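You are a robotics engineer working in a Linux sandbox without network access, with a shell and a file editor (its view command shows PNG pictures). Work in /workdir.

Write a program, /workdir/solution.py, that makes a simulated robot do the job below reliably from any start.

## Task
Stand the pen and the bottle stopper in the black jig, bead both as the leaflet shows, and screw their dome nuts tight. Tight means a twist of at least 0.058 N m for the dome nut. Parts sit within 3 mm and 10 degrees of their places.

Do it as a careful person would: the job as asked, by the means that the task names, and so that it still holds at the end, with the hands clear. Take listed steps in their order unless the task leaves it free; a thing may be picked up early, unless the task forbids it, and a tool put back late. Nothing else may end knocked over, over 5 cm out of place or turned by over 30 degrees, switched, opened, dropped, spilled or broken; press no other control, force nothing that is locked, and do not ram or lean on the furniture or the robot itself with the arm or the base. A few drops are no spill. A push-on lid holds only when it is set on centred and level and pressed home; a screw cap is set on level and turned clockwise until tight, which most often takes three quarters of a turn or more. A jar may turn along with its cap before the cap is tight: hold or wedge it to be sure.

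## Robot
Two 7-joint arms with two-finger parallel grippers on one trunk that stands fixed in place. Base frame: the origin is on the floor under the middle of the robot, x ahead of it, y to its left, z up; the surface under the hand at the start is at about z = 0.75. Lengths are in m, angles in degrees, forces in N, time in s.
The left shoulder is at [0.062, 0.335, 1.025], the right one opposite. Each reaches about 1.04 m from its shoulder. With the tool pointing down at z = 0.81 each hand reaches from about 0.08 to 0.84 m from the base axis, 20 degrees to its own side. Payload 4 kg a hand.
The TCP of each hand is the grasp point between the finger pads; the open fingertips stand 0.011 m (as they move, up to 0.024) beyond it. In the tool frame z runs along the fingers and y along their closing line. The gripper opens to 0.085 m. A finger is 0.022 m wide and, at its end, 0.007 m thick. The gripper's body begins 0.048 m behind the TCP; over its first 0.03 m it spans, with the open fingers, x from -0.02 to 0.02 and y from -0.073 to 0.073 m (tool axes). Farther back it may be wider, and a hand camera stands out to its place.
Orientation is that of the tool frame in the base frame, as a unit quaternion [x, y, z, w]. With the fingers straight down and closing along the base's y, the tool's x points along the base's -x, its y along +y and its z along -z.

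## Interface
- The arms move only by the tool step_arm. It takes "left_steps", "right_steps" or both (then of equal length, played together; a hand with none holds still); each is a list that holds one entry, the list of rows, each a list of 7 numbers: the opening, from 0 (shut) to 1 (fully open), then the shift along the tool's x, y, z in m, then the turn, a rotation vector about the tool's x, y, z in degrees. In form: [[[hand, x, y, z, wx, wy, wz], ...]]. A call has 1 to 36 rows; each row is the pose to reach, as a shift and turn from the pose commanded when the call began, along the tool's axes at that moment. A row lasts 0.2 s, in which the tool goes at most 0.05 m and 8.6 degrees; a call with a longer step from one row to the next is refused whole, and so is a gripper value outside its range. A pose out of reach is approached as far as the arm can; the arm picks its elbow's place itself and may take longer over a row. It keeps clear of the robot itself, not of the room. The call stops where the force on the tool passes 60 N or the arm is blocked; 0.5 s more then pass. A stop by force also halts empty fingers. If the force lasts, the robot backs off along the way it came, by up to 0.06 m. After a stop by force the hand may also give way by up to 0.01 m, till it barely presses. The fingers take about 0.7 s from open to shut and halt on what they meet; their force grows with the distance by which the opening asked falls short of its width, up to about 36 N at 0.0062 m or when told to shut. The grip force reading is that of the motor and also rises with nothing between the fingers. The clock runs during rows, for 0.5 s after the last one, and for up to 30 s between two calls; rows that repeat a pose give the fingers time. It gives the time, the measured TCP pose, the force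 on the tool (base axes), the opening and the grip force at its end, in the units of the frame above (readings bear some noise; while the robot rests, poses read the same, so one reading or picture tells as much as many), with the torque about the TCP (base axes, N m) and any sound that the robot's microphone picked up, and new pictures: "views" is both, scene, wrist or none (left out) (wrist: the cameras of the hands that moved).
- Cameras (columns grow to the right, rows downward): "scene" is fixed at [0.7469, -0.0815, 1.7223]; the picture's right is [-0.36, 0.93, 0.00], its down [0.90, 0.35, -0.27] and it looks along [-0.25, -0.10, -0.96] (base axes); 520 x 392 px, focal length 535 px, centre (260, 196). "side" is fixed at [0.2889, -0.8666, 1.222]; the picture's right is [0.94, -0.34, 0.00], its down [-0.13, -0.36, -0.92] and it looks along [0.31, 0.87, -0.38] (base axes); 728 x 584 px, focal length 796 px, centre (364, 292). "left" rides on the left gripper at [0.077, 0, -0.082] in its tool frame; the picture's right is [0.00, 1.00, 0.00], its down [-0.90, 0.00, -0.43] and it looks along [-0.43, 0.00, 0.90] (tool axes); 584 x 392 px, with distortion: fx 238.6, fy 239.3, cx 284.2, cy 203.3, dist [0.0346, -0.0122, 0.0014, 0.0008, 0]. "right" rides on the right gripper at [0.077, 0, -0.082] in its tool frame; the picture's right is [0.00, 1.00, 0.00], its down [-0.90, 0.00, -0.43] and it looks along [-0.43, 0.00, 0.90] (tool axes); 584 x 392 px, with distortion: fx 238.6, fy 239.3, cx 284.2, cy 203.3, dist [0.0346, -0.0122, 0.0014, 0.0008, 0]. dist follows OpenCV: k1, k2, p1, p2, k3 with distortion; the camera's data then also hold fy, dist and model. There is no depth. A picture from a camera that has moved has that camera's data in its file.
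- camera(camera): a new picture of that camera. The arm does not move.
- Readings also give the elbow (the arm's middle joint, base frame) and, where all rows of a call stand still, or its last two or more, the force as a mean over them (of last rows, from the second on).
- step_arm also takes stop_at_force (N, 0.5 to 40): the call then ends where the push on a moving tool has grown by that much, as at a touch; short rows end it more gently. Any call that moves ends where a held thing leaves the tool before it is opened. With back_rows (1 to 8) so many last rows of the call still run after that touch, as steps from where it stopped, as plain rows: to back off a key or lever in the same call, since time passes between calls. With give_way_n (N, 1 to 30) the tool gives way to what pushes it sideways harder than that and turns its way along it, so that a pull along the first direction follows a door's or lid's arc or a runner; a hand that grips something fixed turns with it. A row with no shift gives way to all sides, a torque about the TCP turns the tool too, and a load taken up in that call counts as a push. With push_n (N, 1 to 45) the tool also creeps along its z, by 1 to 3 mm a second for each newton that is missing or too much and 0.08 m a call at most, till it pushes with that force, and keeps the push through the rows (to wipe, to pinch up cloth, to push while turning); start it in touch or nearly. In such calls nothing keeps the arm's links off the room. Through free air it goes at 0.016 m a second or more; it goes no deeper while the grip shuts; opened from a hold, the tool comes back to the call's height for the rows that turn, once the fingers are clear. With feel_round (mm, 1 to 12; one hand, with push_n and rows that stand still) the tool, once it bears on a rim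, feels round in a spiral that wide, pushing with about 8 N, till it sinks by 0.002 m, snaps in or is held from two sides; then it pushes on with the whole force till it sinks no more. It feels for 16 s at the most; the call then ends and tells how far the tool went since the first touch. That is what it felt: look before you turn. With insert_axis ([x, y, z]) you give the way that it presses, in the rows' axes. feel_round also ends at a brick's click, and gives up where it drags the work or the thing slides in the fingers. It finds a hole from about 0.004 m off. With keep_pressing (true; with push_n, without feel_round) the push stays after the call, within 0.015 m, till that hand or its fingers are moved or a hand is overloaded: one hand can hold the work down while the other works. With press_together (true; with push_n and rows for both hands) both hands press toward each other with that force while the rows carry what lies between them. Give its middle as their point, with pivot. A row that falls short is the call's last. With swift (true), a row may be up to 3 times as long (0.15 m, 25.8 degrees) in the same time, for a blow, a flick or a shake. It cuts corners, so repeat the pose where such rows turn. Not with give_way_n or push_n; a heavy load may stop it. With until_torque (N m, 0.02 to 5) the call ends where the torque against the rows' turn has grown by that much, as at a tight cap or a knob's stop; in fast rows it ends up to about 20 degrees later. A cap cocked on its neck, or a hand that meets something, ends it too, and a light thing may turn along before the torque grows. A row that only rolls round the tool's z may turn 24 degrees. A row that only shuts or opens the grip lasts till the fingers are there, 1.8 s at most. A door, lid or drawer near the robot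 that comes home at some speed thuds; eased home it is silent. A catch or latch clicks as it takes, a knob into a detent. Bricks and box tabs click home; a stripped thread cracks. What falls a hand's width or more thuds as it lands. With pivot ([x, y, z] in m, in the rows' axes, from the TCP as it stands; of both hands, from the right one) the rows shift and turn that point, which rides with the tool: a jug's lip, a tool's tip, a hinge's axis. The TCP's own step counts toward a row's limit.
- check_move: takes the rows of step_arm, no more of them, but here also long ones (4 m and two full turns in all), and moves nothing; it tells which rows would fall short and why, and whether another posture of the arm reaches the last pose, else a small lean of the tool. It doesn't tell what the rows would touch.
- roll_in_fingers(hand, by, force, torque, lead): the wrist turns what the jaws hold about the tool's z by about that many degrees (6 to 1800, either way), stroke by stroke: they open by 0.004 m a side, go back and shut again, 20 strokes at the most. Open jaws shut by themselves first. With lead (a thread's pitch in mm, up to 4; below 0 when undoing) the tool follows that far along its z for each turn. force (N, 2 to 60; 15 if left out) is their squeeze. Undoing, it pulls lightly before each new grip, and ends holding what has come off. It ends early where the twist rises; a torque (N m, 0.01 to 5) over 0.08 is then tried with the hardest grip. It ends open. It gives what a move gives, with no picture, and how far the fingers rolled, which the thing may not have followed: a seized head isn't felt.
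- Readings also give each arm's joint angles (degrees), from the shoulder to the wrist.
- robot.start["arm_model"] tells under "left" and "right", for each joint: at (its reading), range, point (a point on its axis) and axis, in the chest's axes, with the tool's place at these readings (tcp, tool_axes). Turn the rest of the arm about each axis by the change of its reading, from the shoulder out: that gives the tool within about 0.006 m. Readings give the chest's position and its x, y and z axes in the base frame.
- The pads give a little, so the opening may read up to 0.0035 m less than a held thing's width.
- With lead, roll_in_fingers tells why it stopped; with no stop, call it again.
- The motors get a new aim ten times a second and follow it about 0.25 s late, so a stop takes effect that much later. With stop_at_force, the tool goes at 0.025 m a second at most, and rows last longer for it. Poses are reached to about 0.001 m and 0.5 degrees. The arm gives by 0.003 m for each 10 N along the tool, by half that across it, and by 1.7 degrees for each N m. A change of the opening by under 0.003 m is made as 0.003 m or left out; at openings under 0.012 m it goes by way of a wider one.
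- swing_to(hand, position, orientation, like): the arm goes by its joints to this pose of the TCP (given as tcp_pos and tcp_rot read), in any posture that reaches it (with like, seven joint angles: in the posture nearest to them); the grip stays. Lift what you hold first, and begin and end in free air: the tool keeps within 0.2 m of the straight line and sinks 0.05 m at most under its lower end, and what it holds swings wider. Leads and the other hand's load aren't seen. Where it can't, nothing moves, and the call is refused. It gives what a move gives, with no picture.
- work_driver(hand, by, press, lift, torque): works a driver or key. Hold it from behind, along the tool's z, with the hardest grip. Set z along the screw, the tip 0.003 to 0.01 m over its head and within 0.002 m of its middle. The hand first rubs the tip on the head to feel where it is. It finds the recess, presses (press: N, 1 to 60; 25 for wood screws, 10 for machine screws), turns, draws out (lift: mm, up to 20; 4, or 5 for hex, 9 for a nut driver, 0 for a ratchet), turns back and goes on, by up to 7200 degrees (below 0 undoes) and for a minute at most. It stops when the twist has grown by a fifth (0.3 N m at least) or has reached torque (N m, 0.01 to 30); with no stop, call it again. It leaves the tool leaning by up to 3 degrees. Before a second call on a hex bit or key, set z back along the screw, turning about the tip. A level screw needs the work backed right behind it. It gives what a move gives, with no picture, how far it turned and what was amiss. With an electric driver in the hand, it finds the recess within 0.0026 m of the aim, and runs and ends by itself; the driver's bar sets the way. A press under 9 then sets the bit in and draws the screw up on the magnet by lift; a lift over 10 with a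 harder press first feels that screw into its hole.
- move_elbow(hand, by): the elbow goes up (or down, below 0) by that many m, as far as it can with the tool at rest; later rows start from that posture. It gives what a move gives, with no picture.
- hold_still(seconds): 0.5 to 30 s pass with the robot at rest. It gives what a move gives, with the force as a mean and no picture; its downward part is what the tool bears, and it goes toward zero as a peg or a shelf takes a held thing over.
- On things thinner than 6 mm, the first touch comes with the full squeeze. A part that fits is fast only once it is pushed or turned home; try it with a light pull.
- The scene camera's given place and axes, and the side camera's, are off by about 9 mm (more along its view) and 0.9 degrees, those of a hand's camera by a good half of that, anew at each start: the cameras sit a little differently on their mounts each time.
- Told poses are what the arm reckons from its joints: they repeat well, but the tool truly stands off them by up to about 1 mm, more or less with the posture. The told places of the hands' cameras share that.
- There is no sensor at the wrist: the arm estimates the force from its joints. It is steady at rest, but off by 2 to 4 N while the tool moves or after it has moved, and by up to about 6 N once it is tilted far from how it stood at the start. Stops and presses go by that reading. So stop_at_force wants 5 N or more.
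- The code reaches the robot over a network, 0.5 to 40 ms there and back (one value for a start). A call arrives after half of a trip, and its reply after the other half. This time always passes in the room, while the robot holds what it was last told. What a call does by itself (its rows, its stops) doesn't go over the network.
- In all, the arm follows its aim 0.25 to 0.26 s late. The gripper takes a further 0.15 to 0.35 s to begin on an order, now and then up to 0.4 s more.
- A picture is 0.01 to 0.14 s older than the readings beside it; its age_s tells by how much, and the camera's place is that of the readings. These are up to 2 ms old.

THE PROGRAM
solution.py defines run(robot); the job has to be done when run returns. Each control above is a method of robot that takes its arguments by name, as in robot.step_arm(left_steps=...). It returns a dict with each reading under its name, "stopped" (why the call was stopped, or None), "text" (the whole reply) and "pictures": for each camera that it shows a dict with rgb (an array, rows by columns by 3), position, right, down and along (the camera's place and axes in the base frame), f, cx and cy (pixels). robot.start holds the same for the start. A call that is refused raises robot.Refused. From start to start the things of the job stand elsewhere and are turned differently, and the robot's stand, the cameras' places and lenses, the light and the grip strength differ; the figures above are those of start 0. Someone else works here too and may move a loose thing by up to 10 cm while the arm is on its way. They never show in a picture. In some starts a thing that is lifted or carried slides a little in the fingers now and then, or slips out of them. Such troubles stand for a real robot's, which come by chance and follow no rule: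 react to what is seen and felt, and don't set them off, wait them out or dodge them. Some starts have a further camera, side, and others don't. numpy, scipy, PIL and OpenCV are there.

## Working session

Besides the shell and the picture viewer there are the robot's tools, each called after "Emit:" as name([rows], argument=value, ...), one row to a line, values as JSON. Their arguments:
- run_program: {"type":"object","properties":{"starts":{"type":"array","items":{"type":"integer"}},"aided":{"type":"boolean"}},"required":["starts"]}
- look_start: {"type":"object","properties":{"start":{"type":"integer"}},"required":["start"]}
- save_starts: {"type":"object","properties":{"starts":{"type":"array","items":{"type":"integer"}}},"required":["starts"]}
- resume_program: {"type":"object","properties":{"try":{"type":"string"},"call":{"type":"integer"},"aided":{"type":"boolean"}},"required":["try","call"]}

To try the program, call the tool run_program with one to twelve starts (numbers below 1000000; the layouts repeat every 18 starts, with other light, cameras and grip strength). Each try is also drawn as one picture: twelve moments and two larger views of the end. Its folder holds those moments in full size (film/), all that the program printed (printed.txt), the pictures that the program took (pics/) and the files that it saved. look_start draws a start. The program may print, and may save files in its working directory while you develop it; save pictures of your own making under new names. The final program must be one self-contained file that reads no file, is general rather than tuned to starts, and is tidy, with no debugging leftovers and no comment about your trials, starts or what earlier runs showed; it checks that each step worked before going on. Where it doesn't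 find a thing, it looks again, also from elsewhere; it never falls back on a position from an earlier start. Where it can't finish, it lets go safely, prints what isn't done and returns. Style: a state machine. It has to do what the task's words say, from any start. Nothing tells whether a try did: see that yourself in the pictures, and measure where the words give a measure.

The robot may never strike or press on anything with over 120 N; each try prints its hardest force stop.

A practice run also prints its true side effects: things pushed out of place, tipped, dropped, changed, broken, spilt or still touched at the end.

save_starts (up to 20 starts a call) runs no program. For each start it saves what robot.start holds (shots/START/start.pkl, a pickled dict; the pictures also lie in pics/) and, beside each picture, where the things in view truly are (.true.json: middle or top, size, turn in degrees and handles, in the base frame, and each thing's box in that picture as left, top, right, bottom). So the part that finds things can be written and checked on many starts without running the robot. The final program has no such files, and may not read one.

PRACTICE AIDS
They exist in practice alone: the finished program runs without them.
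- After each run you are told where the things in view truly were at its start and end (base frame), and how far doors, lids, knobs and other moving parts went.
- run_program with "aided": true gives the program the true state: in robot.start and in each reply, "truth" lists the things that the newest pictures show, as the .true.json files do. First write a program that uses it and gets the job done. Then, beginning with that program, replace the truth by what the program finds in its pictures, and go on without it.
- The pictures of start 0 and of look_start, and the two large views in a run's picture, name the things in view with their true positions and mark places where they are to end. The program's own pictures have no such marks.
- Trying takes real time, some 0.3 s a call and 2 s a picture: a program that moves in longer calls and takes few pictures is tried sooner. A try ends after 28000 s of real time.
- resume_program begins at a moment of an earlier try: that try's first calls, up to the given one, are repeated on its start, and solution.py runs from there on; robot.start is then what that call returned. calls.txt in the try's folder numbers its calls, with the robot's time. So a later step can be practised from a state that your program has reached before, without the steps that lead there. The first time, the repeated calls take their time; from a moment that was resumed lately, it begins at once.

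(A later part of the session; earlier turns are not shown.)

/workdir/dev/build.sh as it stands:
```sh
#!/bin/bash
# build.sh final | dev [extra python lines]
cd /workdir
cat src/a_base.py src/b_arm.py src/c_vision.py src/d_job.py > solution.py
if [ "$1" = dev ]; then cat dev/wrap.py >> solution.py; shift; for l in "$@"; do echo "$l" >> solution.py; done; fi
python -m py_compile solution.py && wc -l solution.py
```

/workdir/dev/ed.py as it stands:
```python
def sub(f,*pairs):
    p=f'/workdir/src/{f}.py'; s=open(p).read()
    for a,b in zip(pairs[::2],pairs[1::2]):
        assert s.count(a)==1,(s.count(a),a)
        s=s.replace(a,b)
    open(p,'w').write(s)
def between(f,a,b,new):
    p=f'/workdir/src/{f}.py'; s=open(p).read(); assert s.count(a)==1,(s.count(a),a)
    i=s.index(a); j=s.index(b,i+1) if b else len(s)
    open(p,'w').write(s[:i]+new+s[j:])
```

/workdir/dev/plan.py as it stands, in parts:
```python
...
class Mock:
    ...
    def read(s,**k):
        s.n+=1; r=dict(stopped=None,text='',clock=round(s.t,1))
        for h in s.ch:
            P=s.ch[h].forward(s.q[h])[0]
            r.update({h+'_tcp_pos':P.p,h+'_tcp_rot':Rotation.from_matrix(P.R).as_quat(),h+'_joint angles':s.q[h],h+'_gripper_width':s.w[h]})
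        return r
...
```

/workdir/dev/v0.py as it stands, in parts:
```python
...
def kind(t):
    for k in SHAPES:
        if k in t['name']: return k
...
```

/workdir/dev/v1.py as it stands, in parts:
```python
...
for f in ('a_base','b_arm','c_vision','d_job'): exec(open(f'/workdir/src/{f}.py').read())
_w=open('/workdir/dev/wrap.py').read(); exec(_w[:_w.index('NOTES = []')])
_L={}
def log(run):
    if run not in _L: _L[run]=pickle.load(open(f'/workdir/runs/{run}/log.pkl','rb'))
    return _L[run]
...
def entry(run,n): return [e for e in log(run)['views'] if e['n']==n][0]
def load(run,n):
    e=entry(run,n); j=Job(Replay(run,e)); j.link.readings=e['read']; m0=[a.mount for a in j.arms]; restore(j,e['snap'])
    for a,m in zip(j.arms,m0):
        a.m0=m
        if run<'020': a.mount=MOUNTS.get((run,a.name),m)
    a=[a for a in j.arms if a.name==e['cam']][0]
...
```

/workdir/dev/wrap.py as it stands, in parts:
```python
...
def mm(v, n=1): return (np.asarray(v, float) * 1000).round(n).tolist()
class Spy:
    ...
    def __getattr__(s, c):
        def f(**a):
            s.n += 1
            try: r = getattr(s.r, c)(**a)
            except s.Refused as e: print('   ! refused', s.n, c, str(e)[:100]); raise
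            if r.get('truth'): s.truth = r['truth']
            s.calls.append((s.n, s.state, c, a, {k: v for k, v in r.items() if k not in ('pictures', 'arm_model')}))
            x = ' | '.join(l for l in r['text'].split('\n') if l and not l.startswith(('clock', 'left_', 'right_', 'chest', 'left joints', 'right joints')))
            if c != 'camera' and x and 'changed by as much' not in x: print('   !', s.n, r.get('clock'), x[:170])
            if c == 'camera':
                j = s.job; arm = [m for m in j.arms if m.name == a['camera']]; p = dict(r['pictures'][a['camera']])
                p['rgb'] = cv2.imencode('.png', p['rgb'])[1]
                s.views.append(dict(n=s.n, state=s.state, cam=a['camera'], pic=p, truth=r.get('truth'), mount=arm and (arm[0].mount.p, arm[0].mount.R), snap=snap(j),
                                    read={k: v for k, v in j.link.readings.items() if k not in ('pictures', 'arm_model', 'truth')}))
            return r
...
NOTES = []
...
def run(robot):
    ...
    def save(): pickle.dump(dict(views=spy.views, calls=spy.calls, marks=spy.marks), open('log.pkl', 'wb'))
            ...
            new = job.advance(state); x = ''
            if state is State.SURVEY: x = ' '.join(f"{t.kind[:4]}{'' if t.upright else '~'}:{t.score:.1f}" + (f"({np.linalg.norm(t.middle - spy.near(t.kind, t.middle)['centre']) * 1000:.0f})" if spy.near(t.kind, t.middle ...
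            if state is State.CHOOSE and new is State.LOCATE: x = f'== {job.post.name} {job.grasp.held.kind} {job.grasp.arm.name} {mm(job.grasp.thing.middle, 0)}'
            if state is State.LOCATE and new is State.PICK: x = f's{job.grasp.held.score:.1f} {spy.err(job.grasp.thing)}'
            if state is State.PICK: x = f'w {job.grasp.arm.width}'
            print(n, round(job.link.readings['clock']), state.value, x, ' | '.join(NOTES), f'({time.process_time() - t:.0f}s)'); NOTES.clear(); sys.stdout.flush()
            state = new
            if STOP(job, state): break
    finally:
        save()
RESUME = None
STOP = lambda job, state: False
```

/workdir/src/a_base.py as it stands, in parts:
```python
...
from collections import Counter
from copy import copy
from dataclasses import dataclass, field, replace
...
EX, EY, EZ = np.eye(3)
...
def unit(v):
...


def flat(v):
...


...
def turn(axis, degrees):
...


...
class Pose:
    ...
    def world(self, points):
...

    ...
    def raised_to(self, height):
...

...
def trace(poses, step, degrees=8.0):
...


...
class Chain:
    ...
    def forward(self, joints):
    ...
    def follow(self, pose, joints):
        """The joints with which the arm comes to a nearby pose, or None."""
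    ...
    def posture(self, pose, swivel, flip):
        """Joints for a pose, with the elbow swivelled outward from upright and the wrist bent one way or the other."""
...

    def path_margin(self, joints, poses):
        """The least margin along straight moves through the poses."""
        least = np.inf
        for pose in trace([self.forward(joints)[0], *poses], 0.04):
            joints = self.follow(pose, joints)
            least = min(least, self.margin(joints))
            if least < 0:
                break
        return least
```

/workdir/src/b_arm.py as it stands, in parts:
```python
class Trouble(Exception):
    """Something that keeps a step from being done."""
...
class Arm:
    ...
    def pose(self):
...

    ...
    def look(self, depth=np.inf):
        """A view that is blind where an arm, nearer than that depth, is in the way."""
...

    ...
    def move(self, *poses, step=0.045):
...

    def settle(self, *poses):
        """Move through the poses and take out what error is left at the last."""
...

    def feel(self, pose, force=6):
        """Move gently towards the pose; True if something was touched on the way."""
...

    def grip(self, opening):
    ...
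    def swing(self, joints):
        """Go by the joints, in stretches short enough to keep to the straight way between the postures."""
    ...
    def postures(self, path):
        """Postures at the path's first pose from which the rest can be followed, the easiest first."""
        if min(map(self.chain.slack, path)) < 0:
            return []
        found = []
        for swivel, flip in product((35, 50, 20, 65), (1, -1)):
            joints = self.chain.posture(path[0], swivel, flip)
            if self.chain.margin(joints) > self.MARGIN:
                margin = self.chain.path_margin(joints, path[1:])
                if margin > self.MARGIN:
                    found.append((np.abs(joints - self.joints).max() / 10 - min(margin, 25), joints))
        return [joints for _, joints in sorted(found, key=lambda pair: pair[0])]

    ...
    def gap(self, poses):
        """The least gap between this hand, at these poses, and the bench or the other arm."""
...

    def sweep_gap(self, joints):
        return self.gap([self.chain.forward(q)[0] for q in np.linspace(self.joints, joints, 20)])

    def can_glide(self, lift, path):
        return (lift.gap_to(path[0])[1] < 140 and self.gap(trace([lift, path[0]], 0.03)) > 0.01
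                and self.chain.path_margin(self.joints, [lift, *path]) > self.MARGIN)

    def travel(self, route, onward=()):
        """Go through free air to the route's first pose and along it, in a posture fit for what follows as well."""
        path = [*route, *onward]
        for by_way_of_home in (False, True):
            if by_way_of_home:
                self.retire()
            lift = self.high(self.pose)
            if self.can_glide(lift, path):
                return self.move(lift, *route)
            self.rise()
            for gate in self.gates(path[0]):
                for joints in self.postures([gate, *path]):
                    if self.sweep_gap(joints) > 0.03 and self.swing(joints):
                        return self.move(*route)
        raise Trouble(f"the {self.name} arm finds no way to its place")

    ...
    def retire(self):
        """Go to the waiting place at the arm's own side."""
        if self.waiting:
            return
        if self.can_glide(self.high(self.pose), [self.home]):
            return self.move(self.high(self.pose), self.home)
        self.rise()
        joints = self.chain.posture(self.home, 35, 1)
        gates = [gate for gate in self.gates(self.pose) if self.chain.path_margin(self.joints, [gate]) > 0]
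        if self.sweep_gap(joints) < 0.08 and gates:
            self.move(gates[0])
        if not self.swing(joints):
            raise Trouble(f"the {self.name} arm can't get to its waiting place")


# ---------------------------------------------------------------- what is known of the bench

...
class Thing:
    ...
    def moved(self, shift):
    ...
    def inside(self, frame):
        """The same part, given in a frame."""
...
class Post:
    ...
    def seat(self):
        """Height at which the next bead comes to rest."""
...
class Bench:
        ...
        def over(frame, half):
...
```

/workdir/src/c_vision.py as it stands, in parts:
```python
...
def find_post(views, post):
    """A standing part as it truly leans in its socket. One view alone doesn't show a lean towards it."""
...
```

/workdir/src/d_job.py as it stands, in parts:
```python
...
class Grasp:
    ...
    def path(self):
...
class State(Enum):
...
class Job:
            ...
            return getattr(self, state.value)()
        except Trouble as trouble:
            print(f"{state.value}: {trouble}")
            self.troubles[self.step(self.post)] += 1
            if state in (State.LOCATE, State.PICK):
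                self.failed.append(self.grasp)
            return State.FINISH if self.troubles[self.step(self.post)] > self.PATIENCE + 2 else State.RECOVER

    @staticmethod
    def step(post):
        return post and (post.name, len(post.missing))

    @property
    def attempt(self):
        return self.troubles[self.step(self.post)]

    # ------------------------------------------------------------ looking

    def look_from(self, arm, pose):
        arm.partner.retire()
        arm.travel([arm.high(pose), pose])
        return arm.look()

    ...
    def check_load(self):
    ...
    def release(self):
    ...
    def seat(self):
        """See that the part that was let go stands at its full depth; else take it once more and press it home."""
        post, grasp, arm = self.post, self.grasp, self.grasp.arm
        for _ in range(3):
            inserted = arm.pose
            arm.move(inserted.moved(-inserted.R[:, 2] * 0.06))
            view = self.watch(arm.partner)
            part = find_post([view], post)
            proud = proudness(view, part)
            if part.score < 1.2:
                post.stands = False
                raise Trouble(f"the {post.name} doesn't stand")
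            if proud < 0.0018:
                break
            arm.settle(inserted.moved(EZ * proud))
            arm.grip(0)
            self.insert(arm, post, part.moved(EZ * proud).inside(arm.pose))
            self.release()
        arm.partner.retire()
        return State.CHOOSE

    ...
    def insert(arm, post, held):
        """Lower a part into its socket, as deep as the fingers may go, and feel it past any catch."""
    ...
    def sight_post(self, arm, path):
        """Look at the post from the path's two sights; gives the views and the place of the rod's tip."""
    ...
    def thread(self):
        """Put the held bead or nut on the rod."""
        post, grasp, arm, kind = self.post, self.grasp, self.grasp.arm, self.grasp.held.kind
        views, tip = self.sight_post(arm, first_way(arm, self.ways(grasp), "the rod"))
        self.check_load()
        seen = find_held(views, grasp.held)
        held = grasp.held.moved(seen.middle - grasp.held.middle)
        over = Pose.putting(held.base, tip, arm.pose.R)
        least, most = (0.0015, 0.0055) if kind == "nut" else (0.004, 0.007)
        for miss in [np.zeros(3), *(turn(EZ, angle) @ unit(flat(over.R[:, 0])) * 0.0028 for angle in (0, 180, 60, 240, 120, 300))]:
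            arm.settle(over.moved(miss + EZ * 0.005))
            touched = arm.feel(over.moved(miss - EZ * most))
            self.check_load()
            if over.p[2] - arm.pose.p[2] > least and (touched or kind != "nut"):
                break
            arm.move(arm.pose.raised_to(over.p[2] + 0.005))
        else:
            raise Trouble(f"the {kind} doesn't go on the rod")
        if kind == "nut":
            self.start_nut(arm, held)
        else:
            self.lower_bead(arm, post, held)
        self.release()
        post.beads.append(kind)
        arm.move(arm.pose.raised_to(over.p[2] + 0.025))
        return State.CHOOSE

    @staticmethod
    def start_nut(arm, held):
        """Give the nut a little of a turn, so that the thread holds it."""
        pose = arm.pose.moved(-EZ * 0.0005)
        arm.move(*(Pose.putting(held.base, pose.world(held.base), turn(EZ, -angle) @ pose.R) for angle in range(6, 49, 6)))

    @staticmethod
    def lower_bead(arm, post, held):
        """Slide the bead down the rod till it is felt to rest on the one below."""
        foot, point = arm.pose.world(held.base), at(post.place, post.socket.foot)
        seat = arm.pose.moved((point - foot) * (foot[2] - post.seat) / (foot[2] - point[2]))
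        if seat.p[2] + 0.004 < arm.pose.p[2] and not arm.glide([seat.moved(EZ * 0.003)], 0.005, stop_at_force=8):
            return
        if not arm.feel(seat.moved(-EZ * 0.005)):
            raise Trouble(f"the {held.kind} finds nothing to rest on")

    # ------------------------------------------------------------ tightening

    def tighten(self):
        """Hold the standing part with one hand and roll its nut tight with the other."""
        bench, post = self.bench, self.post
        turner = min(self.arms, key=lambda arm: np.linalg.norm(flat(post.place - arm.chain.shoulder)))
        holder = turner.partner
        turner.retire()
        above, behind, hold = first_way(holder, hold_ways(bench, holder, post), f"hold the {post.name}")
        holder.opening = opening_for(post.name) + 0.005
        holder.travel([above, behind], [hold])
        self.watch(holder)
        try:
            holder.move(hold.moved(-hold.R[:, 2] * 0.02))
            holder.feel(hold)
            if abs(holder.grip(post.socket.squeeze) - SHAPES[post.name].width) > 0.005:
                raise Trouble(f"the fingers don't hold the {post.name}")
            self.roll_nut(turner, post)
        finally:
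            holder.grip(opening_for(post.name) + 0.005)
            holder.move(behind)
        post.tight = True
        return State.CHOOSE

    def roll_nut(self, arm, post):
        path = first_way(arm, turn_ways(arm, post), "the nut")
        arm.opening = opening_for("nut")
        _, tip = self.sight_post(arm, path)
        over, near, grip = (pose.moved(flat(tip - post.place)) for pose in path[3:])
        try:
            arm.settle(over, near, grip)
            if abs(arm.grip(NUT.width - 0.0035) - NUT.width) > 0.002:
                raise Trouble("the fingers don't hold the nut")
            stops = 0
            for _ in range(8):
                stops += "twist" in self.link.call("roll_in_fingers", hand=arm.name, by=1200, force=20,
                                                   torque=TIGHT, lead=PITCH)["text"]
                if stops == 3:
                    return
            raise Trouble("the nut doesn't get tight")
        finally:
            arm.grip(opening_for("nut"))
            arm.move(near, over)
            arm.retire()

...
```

```bash
cd /workdir; cat > dev/stat.py <<'E'
import re,sys,glob,numpy as np
for d in sorted(glob.glob(f'/workdir/runs/{sys.argv[1]}_start*')):
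    T=open(d+'/printed.txt').read().split('\n'); kind=''; H=[];F=[];L=[]
    for l in T:
        m=re.search(r'== (\w+) (\w+)',l)
        if m: kind=m[2]; post=m[1]
        m=re.search(r'held \[(.*?)\] t(\d+) s([\d.]+)(?: err \[(.*?)\] tilt (\d+))?',l)
        if m:
            s=np.linalg.norm(eval(m[1])); H.append(f"{kind[:2]}{s:.1f}/{m[2]}/{m[5]}")
            F.append(kind[:2]+','.join(re.findall(r'feel (\S+)',l)))
        if re.search(r'\d+ locate\s+\(',l): L.append(kind)
    print(d.split('/')[-1],' '.join(H)); print('    ',' '.join(F), 'relooks',L)
E
python dev/stat.py 020; cat > dev/t25.py <<'E'
exec(open('/workdir/dev/v1.py').read())
run='020_start13'
for n,st,c,ar,r in log(run)['calls']:
    if 390<=n<=404 and c!='camera':
        h='left' if 'left_steps' in ar or ar.get('hand')=='left' else 'right'
        print(n,st,c,h[0],r['clock'],r[h+'_tcp_pos'],r[h+'_tcp_rot'],r[h+'_joint angles'],r[h+'_gripper_width'],(r['stopped'] or '')[:60], r['left_tcp_pos'])
print(pickle.load(open('/workdir/shots/13/start.pkl','rb'))['arm_model']['right']['range'])
E
python dev/t25.py
```

```text
020_start11 pi0.3/0/0 si0.2/8/0 go0.8/8/0 te0.4/4/3 wh0.9/4/0 go0.5/8/1 go0.6/8/0 bl0.8/4/0 pu0.6/0/1 go0.5/16/2 si0.4/8/1 ye0.8/0/1 nu0.5/4/0 nu1.7/12/3
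     pif0.2,T6.0 sif0.3,T6.4 gof0.0,T5.7 tef-0.7,T6.1 whf0.4,T5.5 gof-0.7,T5.7 gof0.1,T5.3 blf-0.7,T6.9 puf0.5,T5.1 gof0.7,T8.1 sif0.0,T5.8 yef0.0,T6.2 nuT2.1 nuT2.8 relooks ['nut', 'nut', 'nut']
020_start12 pi0.6/0/0 si0.2/8/0 go0.1/12/2 te0.0/4/0 wh0.7/0/0 go0.2/12/0 go0.7/12/1 bl0.4/4/0 pu0.4/0/0 go0.6/12/0 si0.1/12/0 ye0.8/0/0 nu0.5/8/0 nu0.3/8/0
     pif-0.4,T5.4 sif-0.2,T5.7 gof0.4,T7.1 tef-0.7,T7.2 whf-0.6,T4.7 gof0.2,T5.8 gof-0.2,T4.5 blf-0.4,T6.1 puf0.1,T5.2 gof0.1,T5.8 sif-0.1,T5.3 yef0.5,T6.5 nuT2.5 nuT3.7 relooks ['silver']
020_start13 pi0.6/0/0 si0.5/12/0 go0.5/12/1 te0.6/4/0 wh0.2/4/0 go0.3/12/1 go0.3/12/0 bl0.9/16/1 pu0.1/4/0 go0.6/12/0 si0.4/12/0 ye2.0/0/0 nu0.4/4/1 nu0.6/4/0
     pif-0.1,T5.6 sif-0.3,T7.5 gof-0.5,T4.3 tef0.1,T6.3 whf-0.3,T5.5 gof0.0,T5.6 gof-0.1,T5.2 blf0.8,T5.9 puf0.1,T4.6 gof-0.1,T6.4 sif-0.3,T4.9 yef0.6,T4.2 nuT2.1 nuT3.5 relooks ['silver']
020_start2 pi0.1/0/0 si0.5/8/2 go0.6/12/0 te0.5/0/0 wh0.7/0/1 go0.7/12/0 go0.9/12/0 bl0.9/0/1 pu1.0/0/0 go0.3/0/0 si0.7/8/1 ye0.1/0/0 nu0.9/4/0 nu0.7/16/0
     pif-1.0,T4.4 sif-0.0,T5.7 gof-0.0,T5.3 tef0.1,T6.1 whf-0.7,T4.8 gof-0.7,T6.3 gof-0.2,T4.7 blf-0.3,T6.2 puf-0.1,T5.4 gof-0.1,T6.0 sif-0.2,T4.8 yef-0.4,T6.1 nuT2.7 nuT3.7 relooks []
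020_start5 pi0.0/0/1
     pif0.2,T4.3 relooks ['pink', 'pink']
020_start8 pi0.5/0/1 si0.7/12/0 go0.2/12/1 te0.4/0/0 wh0.2/0/0 go0.3/12/1 go0.5/12/1 bl0.2/0/1 pu0.3/4/0 go0.9/8/0 si0.6/16/1 ye0.4/4/1 nu0.1/16/0 nu0.6/8/0
     pif-0.1,T5.8 sif-0.2,T6.4 gof0.0,T5.2 tef-0.0,T6.2 whf-0.2,T5.1 gof0.0,T6.5 gof-0.5,T5.4 blf0.3,T6.5 puf-0.4,T4.7 gof0.7,T6.8 sif-0.5,T5.3 yef-0.8,T6.6 nuT2.9 nuT4.3,T4.2,T4.2,T4.2,T4.8,T4.4,T5.3 relooks ['gold', 'silver', 'nut', 'nut']
390 tighten step_arm r 911.1 [0.6456, -0.0634, 0.9444] [0.977, 0.215, -0.001, -0.003] [8.0, 61.7, -61.3, 42.6, -129.7, -93.4, 160.3] 0.0292  [0.6338, -0.0577, 0.852]
391 tighten step_arm r 912.6 [0.6455, -0.0635, 0.9445] [0.976, 0.216, 0.0, -0.004] [8.0, 61.6, -61.3, 42.7, -129.7, -93.4, 160.3] 0.0148  [0.6338, -0.0577, 0.852]
392 tighten roll_in_fingers r 977.0 [0.6462, -0.0635, 0.9431] [0.8, 0.6, 0.004, -0.003] [12.4, 55.8, -37.7, 43.8, -150.0, -86.8, -143.6] 0.0224  [0.6338, -0.058, 0.8522]
393 tighten roll_in_fingers r 1048.5 [0.6454, -0.0646, 0.9421] [0.893, 0.451, 0.009, -0.002] [12.7, 54.7, -35.3, 45.7, -151.7, -84.9, -163.5] 0.0224  [0.634, -0.0583, 0.8524]
394 tighten roll_in_fingers r 1075.4 [0.6458, -0.0646, 0.9417] [0.566, 0.825, 0.005, 0.002] [10.4, 57.1, -45.0, 44.6, -143.5, -87.6, -109.1] 0.0224 the twist at the wrist rose to the torque asked for [0.634, -0.0584, 0.8527]
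395 tighten roll_in_fingers r 1086.6 [0.6453, -0.065, 0.9418] [0.593, 0.805, 0.005, 0.002] [10.5, 56.9, -44.4, 44.8, -144.1, -87.5, -112.9] 0.0224 the twist at the wrist rose to the torque asked for [0.634, -0.0585, 0.8527]
396 tighten roll_in_fingers r 1097.7 [0.6451, -0.0649, 0.9421] [0.613, 0.79, 0.005, 0.002] [10.7, 56.8, -44.0, 44.9, -144.4, -87.3, -115.6] 0.0224 the twist at the wrist rose to the torque asked for [0.634, -0.0585, 0.8527]
397 tighten step_arm r 1099.1 [0.6451, -0.0648, 0.9421] [0.613, 0.79, 0.005, 0.002] [10.7, 56.8, -44.0, 44.8, -144.4, -87.3, -115.6] 0.0292  [0.634, -0.0585, 0.8527]
398 tighten step_arm r 1101.7 [0.6462, -0.0646, 0.9517] [0.964, 0.267, 0.0, -0.001] [22.4, 51.9, -5.7, 42.6, -175.6, -85.6, -175.2] 0.0292  [0.634, -0.0585, 0.8527]
399 tighten step_arm l 1103.0 [0.6331, -0.0596, 0.8517] [0.755, -0.134, 0.632, 0.112] [25.3, 67.6, -27.4, 111.1, -19.1, -84.0, 25.3] 0.05  [0.6331, -0.0596, 0.8517]
400 tighten step_arm l 1104.2 [0.5875, -0.0425, 0.8613] [0.754, -0.131, 0.634, 0.111] [27.2, 66.6, -28.2, 119.5, -21.7, -92.4, 22.9] 0.05  [0.5875, -0.0425, 0.8613]
401 survey step_arm r 1105.3 [0.6461, -0.0641, 0.9985] [0.963, 0.268, 0.0, -0.001] [22.6, 51.9, -6.3, 34.1, -175.1, -94.1, -175.0] 0.0292  [0.5876, -0.0425, 0.8612]
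402 survey swing_to r 1109.4 [0.8742, -0.4158, 1.1094] [0.577, 0.662, 0.169, 0.448] [-16.6, 43.9, -37.0, 63.7, -104.2, -40.8, -126.7] 0.0288  [0.5878, -0.0426, 0.8612]
403 survey swing_to r 1111.6 [0.8936, -0.44, 1.1232] [0.303, 0.763, 0.138, 0.554] [-31.1, 47.1, -48.0, 73.5, -69.8, -23.7, -119.0] 0.0292 stopped (right hand): the arm was blocked (hand on something [0.5872, -0.0432, 0.8612]
404 survey step_arm r 1112.9 [0.7948, -0.4261, 1.1745] [0.305, 0.771, 0.131, 0.544] [-39.4, 32.0, -51.6, 88.7, -78.0, -23.0, -119.7] 0.0292  [0.5875, -0.0425, 0.8611]
[[-175.0, 175.0], [-126.0, 126.0], [-175.0, 175.0], [2.0, 145.0], [-175.0, 175.0], [-117.0, 117.0], [-175.0, 175.0]]
```

```bash
cd /workdir; grep -B3 -A6 -E "[0-9] locate +\(" runs/020_start12/printed.txt runs/020_start13/printed.txt | cut -c1-230 | head -40;  grep -E "locate" runs/020_start8/printed.txt | cut -c1-100 | head -30
```

```text
runs/020_start12/printed.txt-255 486 pick w 0.0136 feel f-0.9 (0s)
runs/020_start12/printed.txt-260 500 thread  post tip [1.9, -0.6] s2.3 err [-0.5, -0.7, -0.0] tilt 0 | held [-0.5, -0.0, -0.3] t12 s3.4 err [-0.3, -0.4, -0.7] tilt 0 | feel f0.1 | feel T5.8 (0s)
runs/020_start12/printed.txt-271 500 choose == pen silver left [544.0, 270.0, 780.0]  (0s)
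runs/020_start12/printed.txt:271 503 locate   (1s)
runs/020_start12/printed.txt-273 503 choose == pen silver left [570.0, 214.0, 780.0]  (0s)
runs/020_start12/printed.txt-273 507 locate s2.4 err [0.2, -0.8, 0.0] tilt 0  (1s)
runs/020_start12/printed.txt-275 516 pick w 0.0136 feel f-0.6 (0s)
runs/020_start12/printed.txt-280 528 thread  post tip [1.6, 0.5] s2.4 err [0.6, -0.1, -0.0] tilt 0 | held [0.0, 0.1, 0.0] t12 s3.2 err [0.5, 0.0, 0.9] tilt 0 | feel f-0.1 | feel T5.3 (0s)
runs/020_start12/printed.txt-290 528 choose == stopper yellow right [618.0, -55.0, 784.0]  (0s)
runs/020_start12/printed.txt-290 535 locate s3.3 err [0.0, 0.0, 0.5] tilt 0  (1s)
--
runs/020_start13/printed.txt-265 518 pick w 0.0132 feel f0.5 (0s)
runs/020_start13/printed.txt-269 531 thread  post tip [3.7, 2.1] s2.3 err [0.3, -0.8, -0.0] tilt 1 | held [-0.5, -0.0, -0.4] t12 s2.5 err [0.9, 1.0, -0.0] tilt 0 | feel f-0.1 | feel T6.4 (0s)
runs/020_start13/printed.txt-279 531 choose == pen silver left [595.0, 170.0, 780.0]  (0s)
runs/020_start13/printed.txt:279 535 locate   (0s)
runs/020_start13/printed.txt-281 535 choose == pen silver left [621.0, 115.0, 780.0]  (0s)
runs/020_start13/printed.txt-281 538 locate s2.2 err [1.1, -0.1, 0.0] tilt 0  (1s)
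runs/020_start13/printed.txt-283 547 pick w 0.0128 feel f-0.6 (0s)
runs/020_start13/printed.txt-288 561 thread  post tip [1.8, 1.4] s2.6 err [0.7, -1.1, -0.0] tilt 0 | held [-0.3, 0.1, -0.2] t12 s2.5 err [0.7, -0.1, 0.3] tilt 0 | feel f-0.3 | feel T4.9 (0s)
runs/020_start13/printed.txt-299 561 choose == stopper yellow right [668.0, -156.0, 784.0]  (0s)
runs/020_start13/printed.txt-299 568 locate s3.2 err [-0.1, -1.5, 0.5] tilt 0  (1s)
28 84 locate s2.5 err [0.7, 0.0, 0.0] tilt 90 long [1.1, -1.3, 0.0] t0.3 s2.5 err [0.7, 0.0, 0.0] ti
59 140 locate s1.8 err [0.6, -1.1, 0.0] tilt 90 long [1.6, 0.1, 0.0] t0.0 s1.8 err [0.6, -1.1, 0.0] 
88 212 locate s3.3 err [0.5, -0.3, 0.5] tilt 0  (1s)
108 238 locate s2.7 err [1.3, 0.3, 0.0] tilt 0  (1s)
125 265 locate s3.8 err [0.8, 0.3, 0.0] tilt 0  (1s)
142 303 locate s3.0 err [-0.1, 0.3, 0.5] tilt 0  (1s)
164 331 locate s4.6 err [-0.4, 0.0, 0.0] tilt 0  (1s)
181 362 locate s3.8 err [0.8, 0.1, 0.0] tilt 0  (1s)
198 387 locate s3.7 err [0.9, 0.1, 0.0] tilt 0  (1s)
216 418 locate s3.0 err [-0.3, 0.1, 0.0] tilt 0  (1s)
234 445 locate s3.0 err [-0.7, -0.4, 0.5] tilt 0  (1s)
251 470 locate   (1s)
253 473 locate s3.2 err [-0.5, 0.4, 0.0] tilt 0  (1s)
269 498 locate   (1s)
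271 501 locate s3.0 err [-0.3, 0.2, 0.0] tilt 0  (1s)
287 533 locate s3.1 err [0.4, -0.1, 0.5] tilt 0  (1s)
308 563 locate s2.5 err [-0.2, 0.3, 0.5] tilt 0  (1s)
353 842 locate s2.3 err [0.7, -0.1, 0.5] tilt 0  (1s)
399 913 locate   (1s)
402 918 locate s2.0 err [-101.5, -59.0, -17.5] tilt 82  (1s)
locate: the nut isn't where it was
416 950 locate   (1s)
```

View /workdir/runs/020_start12/film.png

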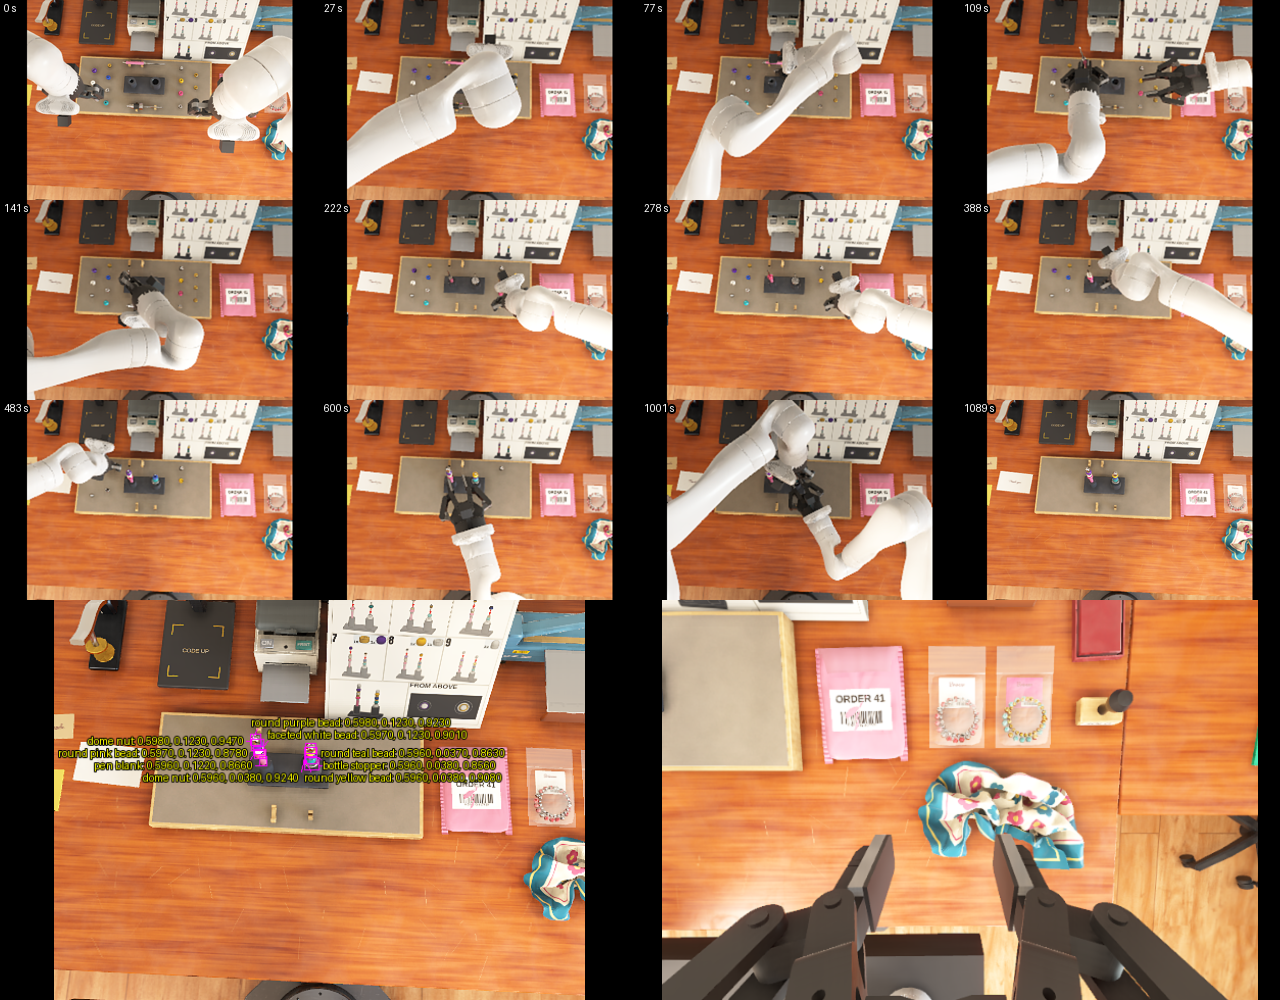

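```bash
cd /workdir; cat > dev/moved.py <<'E'
exec(open('/workdir/dev/v1.py').read())
import glob
for d in sorted(glob.glob(f'/workdir/runs/{sys.argv[1]}_start*')):
    run=d.split('/')[-1]; V=log(run)['views']; first={}
    for e in V:
        for t in e['truth'] or []:
            if e['n']<30: first.setdefault((t['name'],tuple(np.round(t['centre'],3))),e['n'])
    out=[];seen=set()
    for e in V:
        for t in e['truth'] or []:
            c=np.array(t['centre'])
            if c[2]<0.8 and min([np.linalg.norm(c-k[1]) for k in first if k[0]==t['name']] or [0])>0.003 and (t['name'],tuple(c.round(2))) not in seen:
                seen.add((t['name'],tuple(c.round(2)))); out.append(f"{e['n']}{e['state'][:3]} {t['name'].split()[-2]} {mm(c,0)} t{t['tilt']}")
    print(run,len(first),out[:8]); _L.clear()
print(t)
E
python dev/moved.py 020
```

```text
020_start11 16 ['373sur gold [800.0, 145.0, 783.0] t94', '373sur silver [756.0, 151.0, 786.0] t95', '373sur bottle [759.0, 151.0, 787.0] t95', '373sur teal [767.0, 150.0, 786.0] t95', '373sur gold [778.0, 148.0, 784.0] t95', '373sur blue [789.0, 146.0, 784.0] t94', '373sur yellow [815.0, 143.0, 781.0] t95', '373sur dome [831.0, 141.0, 780.0] t95']
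020_start12 16 []
020_start13 16 []
020_start2 16 []
020_start5 16 ['107loc pink [599.0, -193.0, 783.0] t0', '107loc bottle [568.0, -352.0, 765.0] t83', '107loc gold [635.0, -227.0, 780.0] t0', '109loc pink [571.0, -178.0, 783.0] t0']
020_start8 16 ['253loc gold [776.0, 227.0, 780.0] t0', '395sur gold [830.0, -13.0, 797.0] t82', '395sur silver [792.0, -36.0, 791.0] t82', '395sur bottle [795.0, -33.0, 792.0] t82', '395sur teal [802.0, -30.0, 792.0] t82', '395sur gold [812.0, -24.0, 794.0] t82', '395sur blue [821.0, -19.0, 796.0] t82', '395sur yellow [840.0, -8.0, 799.0] t82']
{'name': 'dome nut', 'centre': [0.829, 0.038, 0.802], 'size': [0.015, 0.015, 0.017], 'yaw': -26.0, 'tilt': 82, 'foot_top_z': [0.791, 0.814]}
```

```bash
cd /workdir; cat > /tmp/e.py <<'E'
exec(open('/workdir/dev/ed.py').read())
between('b_arm','''        joints = self.chain.posture(self.home, 35, 1)''','''

# ----''','''        joints = self.chain.posture(self.home, 35, 1)
        for _ in range(6):
            if self.sweep_gap(joints) > 0.06:
                break
            with suppress(Trouble):
                self.move(self.pose.moved((self.home.p - self.pose.p) * 0.35))
        if self.sweep_gap(joints) < 0.01 or not self.swing(joints):
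            raise Trouble(f"the {self.name} arm can't get to its waiting place")
''')
sub('a_base','from copy import copy','from contextlib import suppress\nfrom copy import copy')
between('d_job','''            if proud < 0.0018:''','''        arm.partner.retire()''','''            if proud < 0.0035:
                break
            arm.settle(inserted.moved(EZ * proud))
            arm.grip(0)
            with suppress(Trouble):
                self.insert(arm, post, part.moved(EZ * proud).inside(arm.pose))
            self.release()
''')
between('d_job','''        least, most =''','''    @staticmethod
    def lower_bead''','''        if kind == "nut":
            # The thread catches a nut at once, so one that has been on the rod's tip is never carried off.
            if not self.find_bore(arm, over, 0.0006, 0.0055):
                arm.feel(over.moved(-EZ * 0.0055))
        elif self.find_bore(arm, over, 0.004, 0.007):
            self.lower_bead(arm, post, held)
        else:
            raise Trouble(f"the {kind} doesn't go on the rod")
        self.release()
        post.beads.append(kind)
        arm.move(arm.pose.raised_to(over.p[2] + 0.025))
        return State.CHOOSE

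    def find_bore(self, arm, over, least, most):
        """Come down on the rod's tip, at the aim and then round it, till the rod goes that far into the held part."""
        ring = [turn(EZ, angle) @ unit(flat(over.R[:, 0])) * 0.0028 for angle in (0, 180, 60, 240, 120, 300)]
        arm.settle(over.moved(EZ * 0.005))
        for miss, following in zip([np.zeros(3), *ring], [*ring, np.zeros(3)]):
            arm.feel(over.moved(miss - EZ * most))
            self.check_load()
            if over.p[2] - arm.pose.p[2] > least:
                return True
            arm.settle(arm.pose.raised_to(over.p[2] + 0.005), over.moved(following + EZ * 0.005))
        return False

''')
sub('d_job','''        if not arm.feel(seat.moved(-EZ * 0.005)):
            raise Trouble(f"the {held.kind} finds nothing to rest on")
''','''        if not arm.feel(seat.moved(-EZ * 0.005)):
            arm.move(arm.pose.moved(foot - arm.pose.world(held.base) + EZ * 0.02), step=0.01)
            raise Trouble(f"the {held.kind} finds nothing to rest on")
''',
'''            arm.move(near, over)
            arm.retire()''','''            rolled = grip.R.T @ arm.pose.R
            arm.move(*(Pose(pose.p, pose.R @ rolled) for pose in (near, over)))
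            arm.retire()''',
'''            holder.move(behind)
''','''            holder.move(behind)
        holder.look()
''')
E
python /tmp/e.py; cat > dev/t26.py <<'E'
exec(open('/workdir/dev/v1.py').read())
for run in ('020_start2','020_start8','020_start12','020_start13','020_start11'):
    V=log(run)['views']; 
    for st in ('tighten','thread'):
        ns=[e['n'] for e in V if e['state']==st and (st=='tighten' or e['snap']['rest']['grasp'][1]['held'][1]['kind']=='nut')]
        prs=[(a,b) for a,b in zip(ns,ns[1:]) if b==a+2 and entry(run,a)['cam']==entry(run,b)['cam']]
        for a,b in prs:
            vs=[]
            for n in (a,b):
                v,j=load(run,n); vs.append(j.arms[entry(run,n)['cam']=='right'].look(0.12))
            B=[k for k in j.post.beads if k!='nut']
            print(run,st,j.post.name,[round(float(find_post(vs,replace(j.post,beads=b)).score),2) for b in (B+['nut'],B,B[:-1])])
    _L.clear()
E
python dev/t26.py
```

```text
020_start2 tighten pen [2.61, 1.78, 1.68]
020_start2 tighten stopper [2.64, 2.13, 1.75]
020_start2 thread pen [2.18, 2.65, 2.64]
020_start2 thread stopper [2.04, 2.69, 2.06]
020_start8 tighten pen [2.25, 1.87, 1.71]
020_start8 thread pen [2.02, 2.52, 2.38]
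020_start8 thread stopper [2.11, 2.68, 2.01]
020_start12 tighten pen [2.33, 1.71, 1.48]
020_start12 tighten stopper [2.32, 1.78, 1.36]
020_start12 thread pen [1.97, 2.2, 2.09]
020_start12 thread stopper [2.28, 2.99, 2.3]
020_start13 tighten pen [2.47, 1.84, 1.67]
020_start13 tighten stopper [2.55, 2.04, 1.48]
020_start13 tighten stopper [2.11, 1.86, 1.81]
020_start13 thread pen [2.07, 2.29, 2.28]
020_start13 thread stopper [2.24, 2.92, 2.15]
020_start11 tighten pen [2.91, 2.06, 2.0]
020_start11 thread pen [2.14, 2.81, 2.71]
020_start11 thread stopper [2.42, 3.01, 2.31]
```

```bash
cd /workdir; cat > /tmp/e.py <<'E'
exec(open('/workdir/dev/ed.py').read())
sub('d_job','''        _, tip = self.sight_post(arm, path)
''','''        views, tip = self.sight_post(arm, path)
        if find_post(views, replace(post, beads=post.beads[:-1])).score > find_post(views, post).score + 0.1:
            post.beads.pop()
            raise Trouble(f"the nut isn't on the {post.name}")
''')
E
python /tmp/e.py; sed -i "s/if c != 'camera' and x and 'changed by as much' not in x: print/x = __import__('re').sub(r'stops so far: \\\\d+(, the hardest at \\\\d+ N)?( \\\\| )?', '', x)\n            if c != 'camera' and x and 'changed by as much' not in x and 'fingers rolled' not in x: print/" dev/wrap.py; cat >> dev/wrap.py <<'E'
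E
python - <<'E'
p='/workdir/dev/wrap.py'; s=open(p).read()
s=s.replace("""            if c == 'camera':
                j = s.job""","""            if 'fingers rolled' in x: NOTES.append('roll ' + x.split('fingers rolled: ')[1].split()[0] + '!' * ('twist' in x))
            if c == 'camera':
                j = s.job""")
s=s.replace("""    finally:
        save()""","""    finally:
        save(); sys.stdout.write('\\n' * QUIET)""").replace("RESUME = None","RESUME = None; QUIET = 0")
open(p,'w').write(s)
E
grep -n "stops so far" dev/wrap.py; dev/build.sh dev "STOP = lambda job, state: sum(job.troubles.values()) > 3" "QUIET = 5000"; python dev/plan.py 0 2>&1 | tail -3
```

```text
18:            x = __import__('re').sub(r'stops so far: \d+(, the hardest at \d+ N)?( \| )?', '', x)
1823 solution.py
AssertionError: ('limit', array([-14.78634052,  58.41849253, -67.12568407, 146.71723188,
       -11.77565989, -87.7745452 ,  51.4819566 ]))
```

```bash
cd /workdir; cat dev/plan.py; python dev/plan.py 0 2>&1 | tail -22
```

```text
import pickle,json,sys,time
for f in ('a_base','b_arm','c_vision','d_job'): exec(open(f'/workdir/src/{f}.py').read())
class Refused(Exception): pass
class Mock:
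    Refused=Refused
    def __init__(s,n):
        s.start=pickle.load(open(f'/workdir/shots/{n}/start.pkl','rb')); s.t=0; s.n=0; s.swings=0; s.minm=99
        s.ch={h:Chain(s.start,h) for h in('left','right')}; s.q={h:np.array(s.start[h+'_joint angles'],float) for h in s.ch}; s.w={h:0.085 for h in s.ch}
    def read(s,**k):
        s.n+=1; r=dict(stopped=None,text='',clock=round(s.t,1))
        for h in s.ch:
            P=s.ch[h].forward(s.q[h])[0]
            r.update({h+'_tcp_pos':P.p,h+'_tcp_rot':Rotation.from_matrix(P.R).as_quat(),h+'_joint angles':s.q[h],h+'_gripper_width':s.w[h]})
        return r
    def step_arm(s,left_steps=None,right_steps=None,**o):
        h='left' if left_steps else 'right'; rows=(left_steps or right_steps)[0]; assert len(rows)<=36
        P=s.ch[h].forward(s.q[h])[0]; last=P
        for r in rows:
            Q=Pose(P.world(r[1:4]),P.R@Rotation.from_rotvec(r[4:],degrees=True).as_matrix())
            assert Q.near(last,0.05,8.6); s.t+=0.2; last=Q
            q=s.ch[h].follow(Q,s.q[h]); assert q is not None,'reach'
            m=np.minimum(q-s.ch[h].limits[:,0],s.ch[h].limits[:,1]-q).min(); s.minm=min(s.minm,m); assert m>0,('limit',q); s.q[h]=q
        s.t+=0.5; s.w[h]=rows[-1][0]*0.085; return s.read()
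    def swing_to(s,hand,position,orientation,like): s.t+=3.4; s.q[hand]=np.array(like); s.swings+=1; return s.read()
OFF={0:(0,0),1:(0,.1),3:(.1,0),4:(.05,-.05),5:(.05,0),6:(.05,.05),8:(.1,.1),9:(0,-.05),12:(0,.15),17:(.1,.15)}
BE=[('silver',.522,-.205),('pink',.57,-.205),('yellow',.618,-.205),('nut',.666,-.205),('gold',.547,-.26),('gold',.595,-.26),('gold',.643,-.26),('teal',.522,.065),('silver',.57,.065),('blue',.618,.065),('gold',.666,.065),('nut',.547,.12),('white',.595,.12),('purple',.643,.12)]
def setup(n):
    m=Mock(n); j=Job(m); b=j.bench; d=np.array([*OFF[n],0]); b.tray=Pose(d+[.592,-.07,0],np.eye(3)); b.set_jig(Pose(d+[.595,-.07,0],np.eye(3)))
    b.loose=[Thing('pen',d+[.676,.015,.794],-EY),Thing('stopper',d+[.512,-.012,.794],-EY)]
    for t in b.loose: b.note_rests(t)
    b.loose+=[Thing(k,d+[x,y,MAT]) for k,x,y in BE]
    return m,j
def dry(n,verbose):
    m,j=setup(n); b=j.bench; out=[]; t0=time.time()
    for a in j.arms: a.opening=0.035; a.retire()
    j.look_from=lambda arm,pose:(arm.partner.retire(),arm.travel([arm.high(pose),pose]))
    for x,y in product((0.62,0.45),either_way(0.25)): a=j.arms[y<0]; j.look_from(a,overlooking(a,[x,y],CRUISE+0.10))
    for a in j.arms:
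        s=a.chain.side; j.look_from(a,overlooking(a,b.tray.world([0,0.05*s,0]),CRUISE+0.02))
        for sw,sh in ((-30,0.19),(30,0.13)): p=b.tray.world([0,sh*s,0]); j.look_from(a,overlooking(a,p,MAT+0.125,a.heading(p)+sw))
        for x,y,sw in ((0,0.10,0),(0.03,0.18,30),(-0.05,0.03,-20),(-0.04,0.2,-20)): j.look_from(a,overlooking(a,b.tray.world([x,y*s,0]),CRUISE,-sw*s))
    sw0=m.swings
    while (st:=j.choose()) is not State.FINISH:
        p=j.post
        if st is State.TIGHTEN:
            t=min(j.arms,key=lambda a:np.linalg.norm(flat(p.place-a.chain.shoulder))); h=t.partner; t.retire()
            w=first_way(h,hold_ways(b,h,p),'hold'); h.opening=opening_for(p.name)+.005; h.travel(w[:2],w[2:]); h.move(w[2])
            u=first_way(t,turn_ways(t,p),'nut'); t.opening=opening_for('nut'); t.travel(u[:2],u[2:]); t.move(*u[2:]); t.move(u[4],u[3]); t.retire(); h.move(w[1]); p.tight=True
            out.append(f"T {t.name[0]} lean {angle_between(u[-1].R[:,2],-EZ):.1f} hold {bearing(w[2].R[:,2]):.0f}"); continue
        g=j.grasp; a=g.arm; a.partner.retire(); a.opening=g.opening; k=g.held.kind
        th=[t for t in b.loose if np.linalg.norm(t.middle-g.thing.middle)<MM][0]; gap=b.clearance(trace(g.path[:-2],0.02),g.opening,[th])
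        a.travel(g.path[:2],g.path[2:]+g.onward); a.move(*g.path[2:-1]); b.loose.remove(th)
        w=first_way(a,j.ways(g),'put')
        if k in BEADS: a.travel(w[:2],w[2:]); a.move(*w[2:]); p.beads.append(k); a.move(w[3].moved(EZ*0.025))
        else:
            lg=b.clearance(trace([*g.path[-2:],w[0]],0.02)[2:],0.02,load=g.held)
            a.travel(w[:1],w[1:]); o=a.partner; o.opening=STROKE; ww=first_way(o,watch_ways(b,o,p,w[1]),'watch'); o.travel(ww); a.move(*w[1:3]); og=(np.linalg.norm(a.balls()[0][:,None]-o.balls()[0],axis=2)-a.balls()[1][:,None]-o.balls()[1]).min(); a.move(w[3]); p.stands=True; o.retire()
            out.append(f"{k} {a.name[0]} roll {np.degrees(np.arcsin(g.pose.R[2,1])):.0f} tilt {angle_between(g.pose.R[:,2],-EZ):.0f} gap {gap*1000:.0f} hd {bearing(w[1].R[:,2]):.0f} one {len(g.onward)>0} loadgap {lg*1000:.0f} watch {bearing(ww[1].R[:,2]):.0f} {np.linalg.norm(flat(ww[1].p-p.place)):.2f} og {og*1000:.0f}")
        if verbose: print(k,a.name,round(gap,3),m.swings,round(m.t))
    print(n,'t',round(m.t),'swings',sw0,m.swings-sw0,'margin',round(m.minm),f'{time.time()-t0:.0f}s\n   ','\n    '.join(out[:2]),out[2:])
if __name__=='__main__':
  for n in map(int,sys.argv[1:]):
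    try: dry(n,len(sys.argv)==2)
    except Exception as e: import traceback; print(n,traceback.format_exc()[-700:])
white left 0.02 21 215
gold right 0.022 21 227
gold right 0.018 21 236
blue left 0.019 21 249
purple left 0.022 21 259
gold left 0.022 21 267
silver left 0.022 21 276
yellow right 0.018 21 288
nut left 0.022 22 303
0 a.partner.retire(); a.opening=g.opening; k=g.held.kind
                        ~~~~~~~~~~~~~~~~^^
  File "<string>", line 199, in retire
  File "<string>", line 92, in move
  File "<string>", line 85, in glide
  File "<string>", line 74, in play
  File "<string>", line 15, in call
  File "/workdir/dev/plan.py", line 22, in step_arm
    m=np.minimum(q-s.ch[h].limits[:,0],s.ch[h].limits[:,1]-q).min(); s.minm=min(s.minm,m); assert m>0,('limit',q); s.q[h]=q
                                                                                                  ^^^
AssertionError: ('limit', array([-14.78634052,  58.41849253, -67.12568407, 146.71723188,
       -11.77565989, -87.7745452 ,  51.4819566 ]))
```

```bash
cd /workdir; cat > /tmp/e.py <<'E'
exec(open('/workdir/dev/ed.py').read())
between('a_base','    def path_margin',None,'''    def course(self, joints, poses):
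        """The joints along straight moves through the poses; None from where the arm can't follow."""
        for pose in trace([self.forward(joints)[0], *poses], 0.04):
            joints = None if joints is None else self.follow(pose, joints)
            yield joints

    def can_follow(self, joints, poses, margin):
        return all(self.margin(q) > margin for q in self.course(joints, poses))
''')
sub('b_arm','''            if self.chain.margin(joints) > self.MARGIN:
                margin = self.chain.path_margin(joints, path[1:])
                if margin > self.MARGIN:
                    found.append((np.abs(joints - self.joints).max() / 10 - min(margin, 25), joints))
''','''            if self.chain.margin(joints) > self.MARGIN and self.chain.can_follow(joints, path[1:], self.MARGIN):
                margin = min(map(self.chain.margin, self.chain.course(joints, path[1:])))
                found.append((np.abs(joints - self.joints).max() / 10 - min(margin, 25), joints))
''','''self.chain.path_margin(self.joints, [lift, *path]) > self.MARGIN)''','''self.chain.can_follow(self.joints, [lift, *path], self.MARGIN))''',
'''    def sweep_gap(self, joints):
        return self.gap([self.chain.forward(q)[0] for q in np.linspace(self.joints, joints, 20)])
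''','''    def sweep_gap(self, first, last):
        return self.gap([self.chain.forward(joints)[0] for joints in np.linspace(first, last, 20)])
''','self.sweep_gap(joints) > 0.03','self.sweep_gap(self.joints, joints) > 0.03')
between('b_arm','''        joints = self.chain.posture(self.home, 35, 1)''','''

# ----''','''        joints = self.chain.posture(self.home, 35, 1)
        self.make_room(joints)
        if self.sweep_gap(self.joints, joints) < 0.01 or not self.swing(joints):
            raise Trouble(f"the {self.name} arm can't get to its waiting place")

    def make_room(self, joints):
        """Draw back as far as it takes for a swing to these joints to keep the hand clear."""
        options, least = [], min(self.chain.margin(self.joints), 5) - 5
        for share, up in product((0, 0.3, 0.6, 1), (0, 0.08)):
            pose = self.pose.moved(flat(self.home.p - self.pose.p) * share + EZ * up)
            course = list(self.chain.course(self.joints, [pose]))
            if min(map(self.chain.margin, course)) > least:
                options.append((min(self.sweep_gap(course[-1], joints), 0.07), pose))
        with suppress(Trouble):
            self.move(max(options, key=lambda option: option[0])[1])
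''')
E
python /tmp/e.py; sed -i 's/    def swing_to(s,hand,position,orientation,like): s.t+=3.4;/    def swing_to(s,hand,position,orientation,like): s.t+=3.4; s.g=min(getattr(s,"g",9),[a for a in s.job.arms if a.name==hand][0].sweep_gap(s.q[hand],np.array(like)));/; s/m=Mock(n); j=Job(m);/m=Mock(n); j=m.job=Job(m);/; s/.margin.,round(m.minm),/"margin",round(m.minm),"gap",round(m.g,3),/' dev/plan.py; (python dev/plan.py 0 1 3 4 5 | grep -v "^  " &  python dev/plan.py 6 8 9 12 17 | grep -v "^  "; wait)
```

```text
6 t 392 swings 12 26 margin 7 gap 0.051 19s
8 t 390 swings 10 27 margin 12 gap 0.061 18s
9 t 373 swings 9 22 margin 8 gap 0.051 20s
12 Traceback (most recent call last):
Trouble: the left arm finds no way to its place

17 t 380 swings 10 25 margin 11 gap 0.061 19s
0 t 384 swings 9 25 margin 8 gap 0.034 20s
1 t 374 swings 12 19 margin 12 gap 0.059 18s
3 t 380 swings 8 24 margin 16 gap 0.069 17s
4 t 372 swings 8 22 margin 17 gap 0.069 19s
5 t 388 swings 10 25 margin 12 gap 0.069 18s
```

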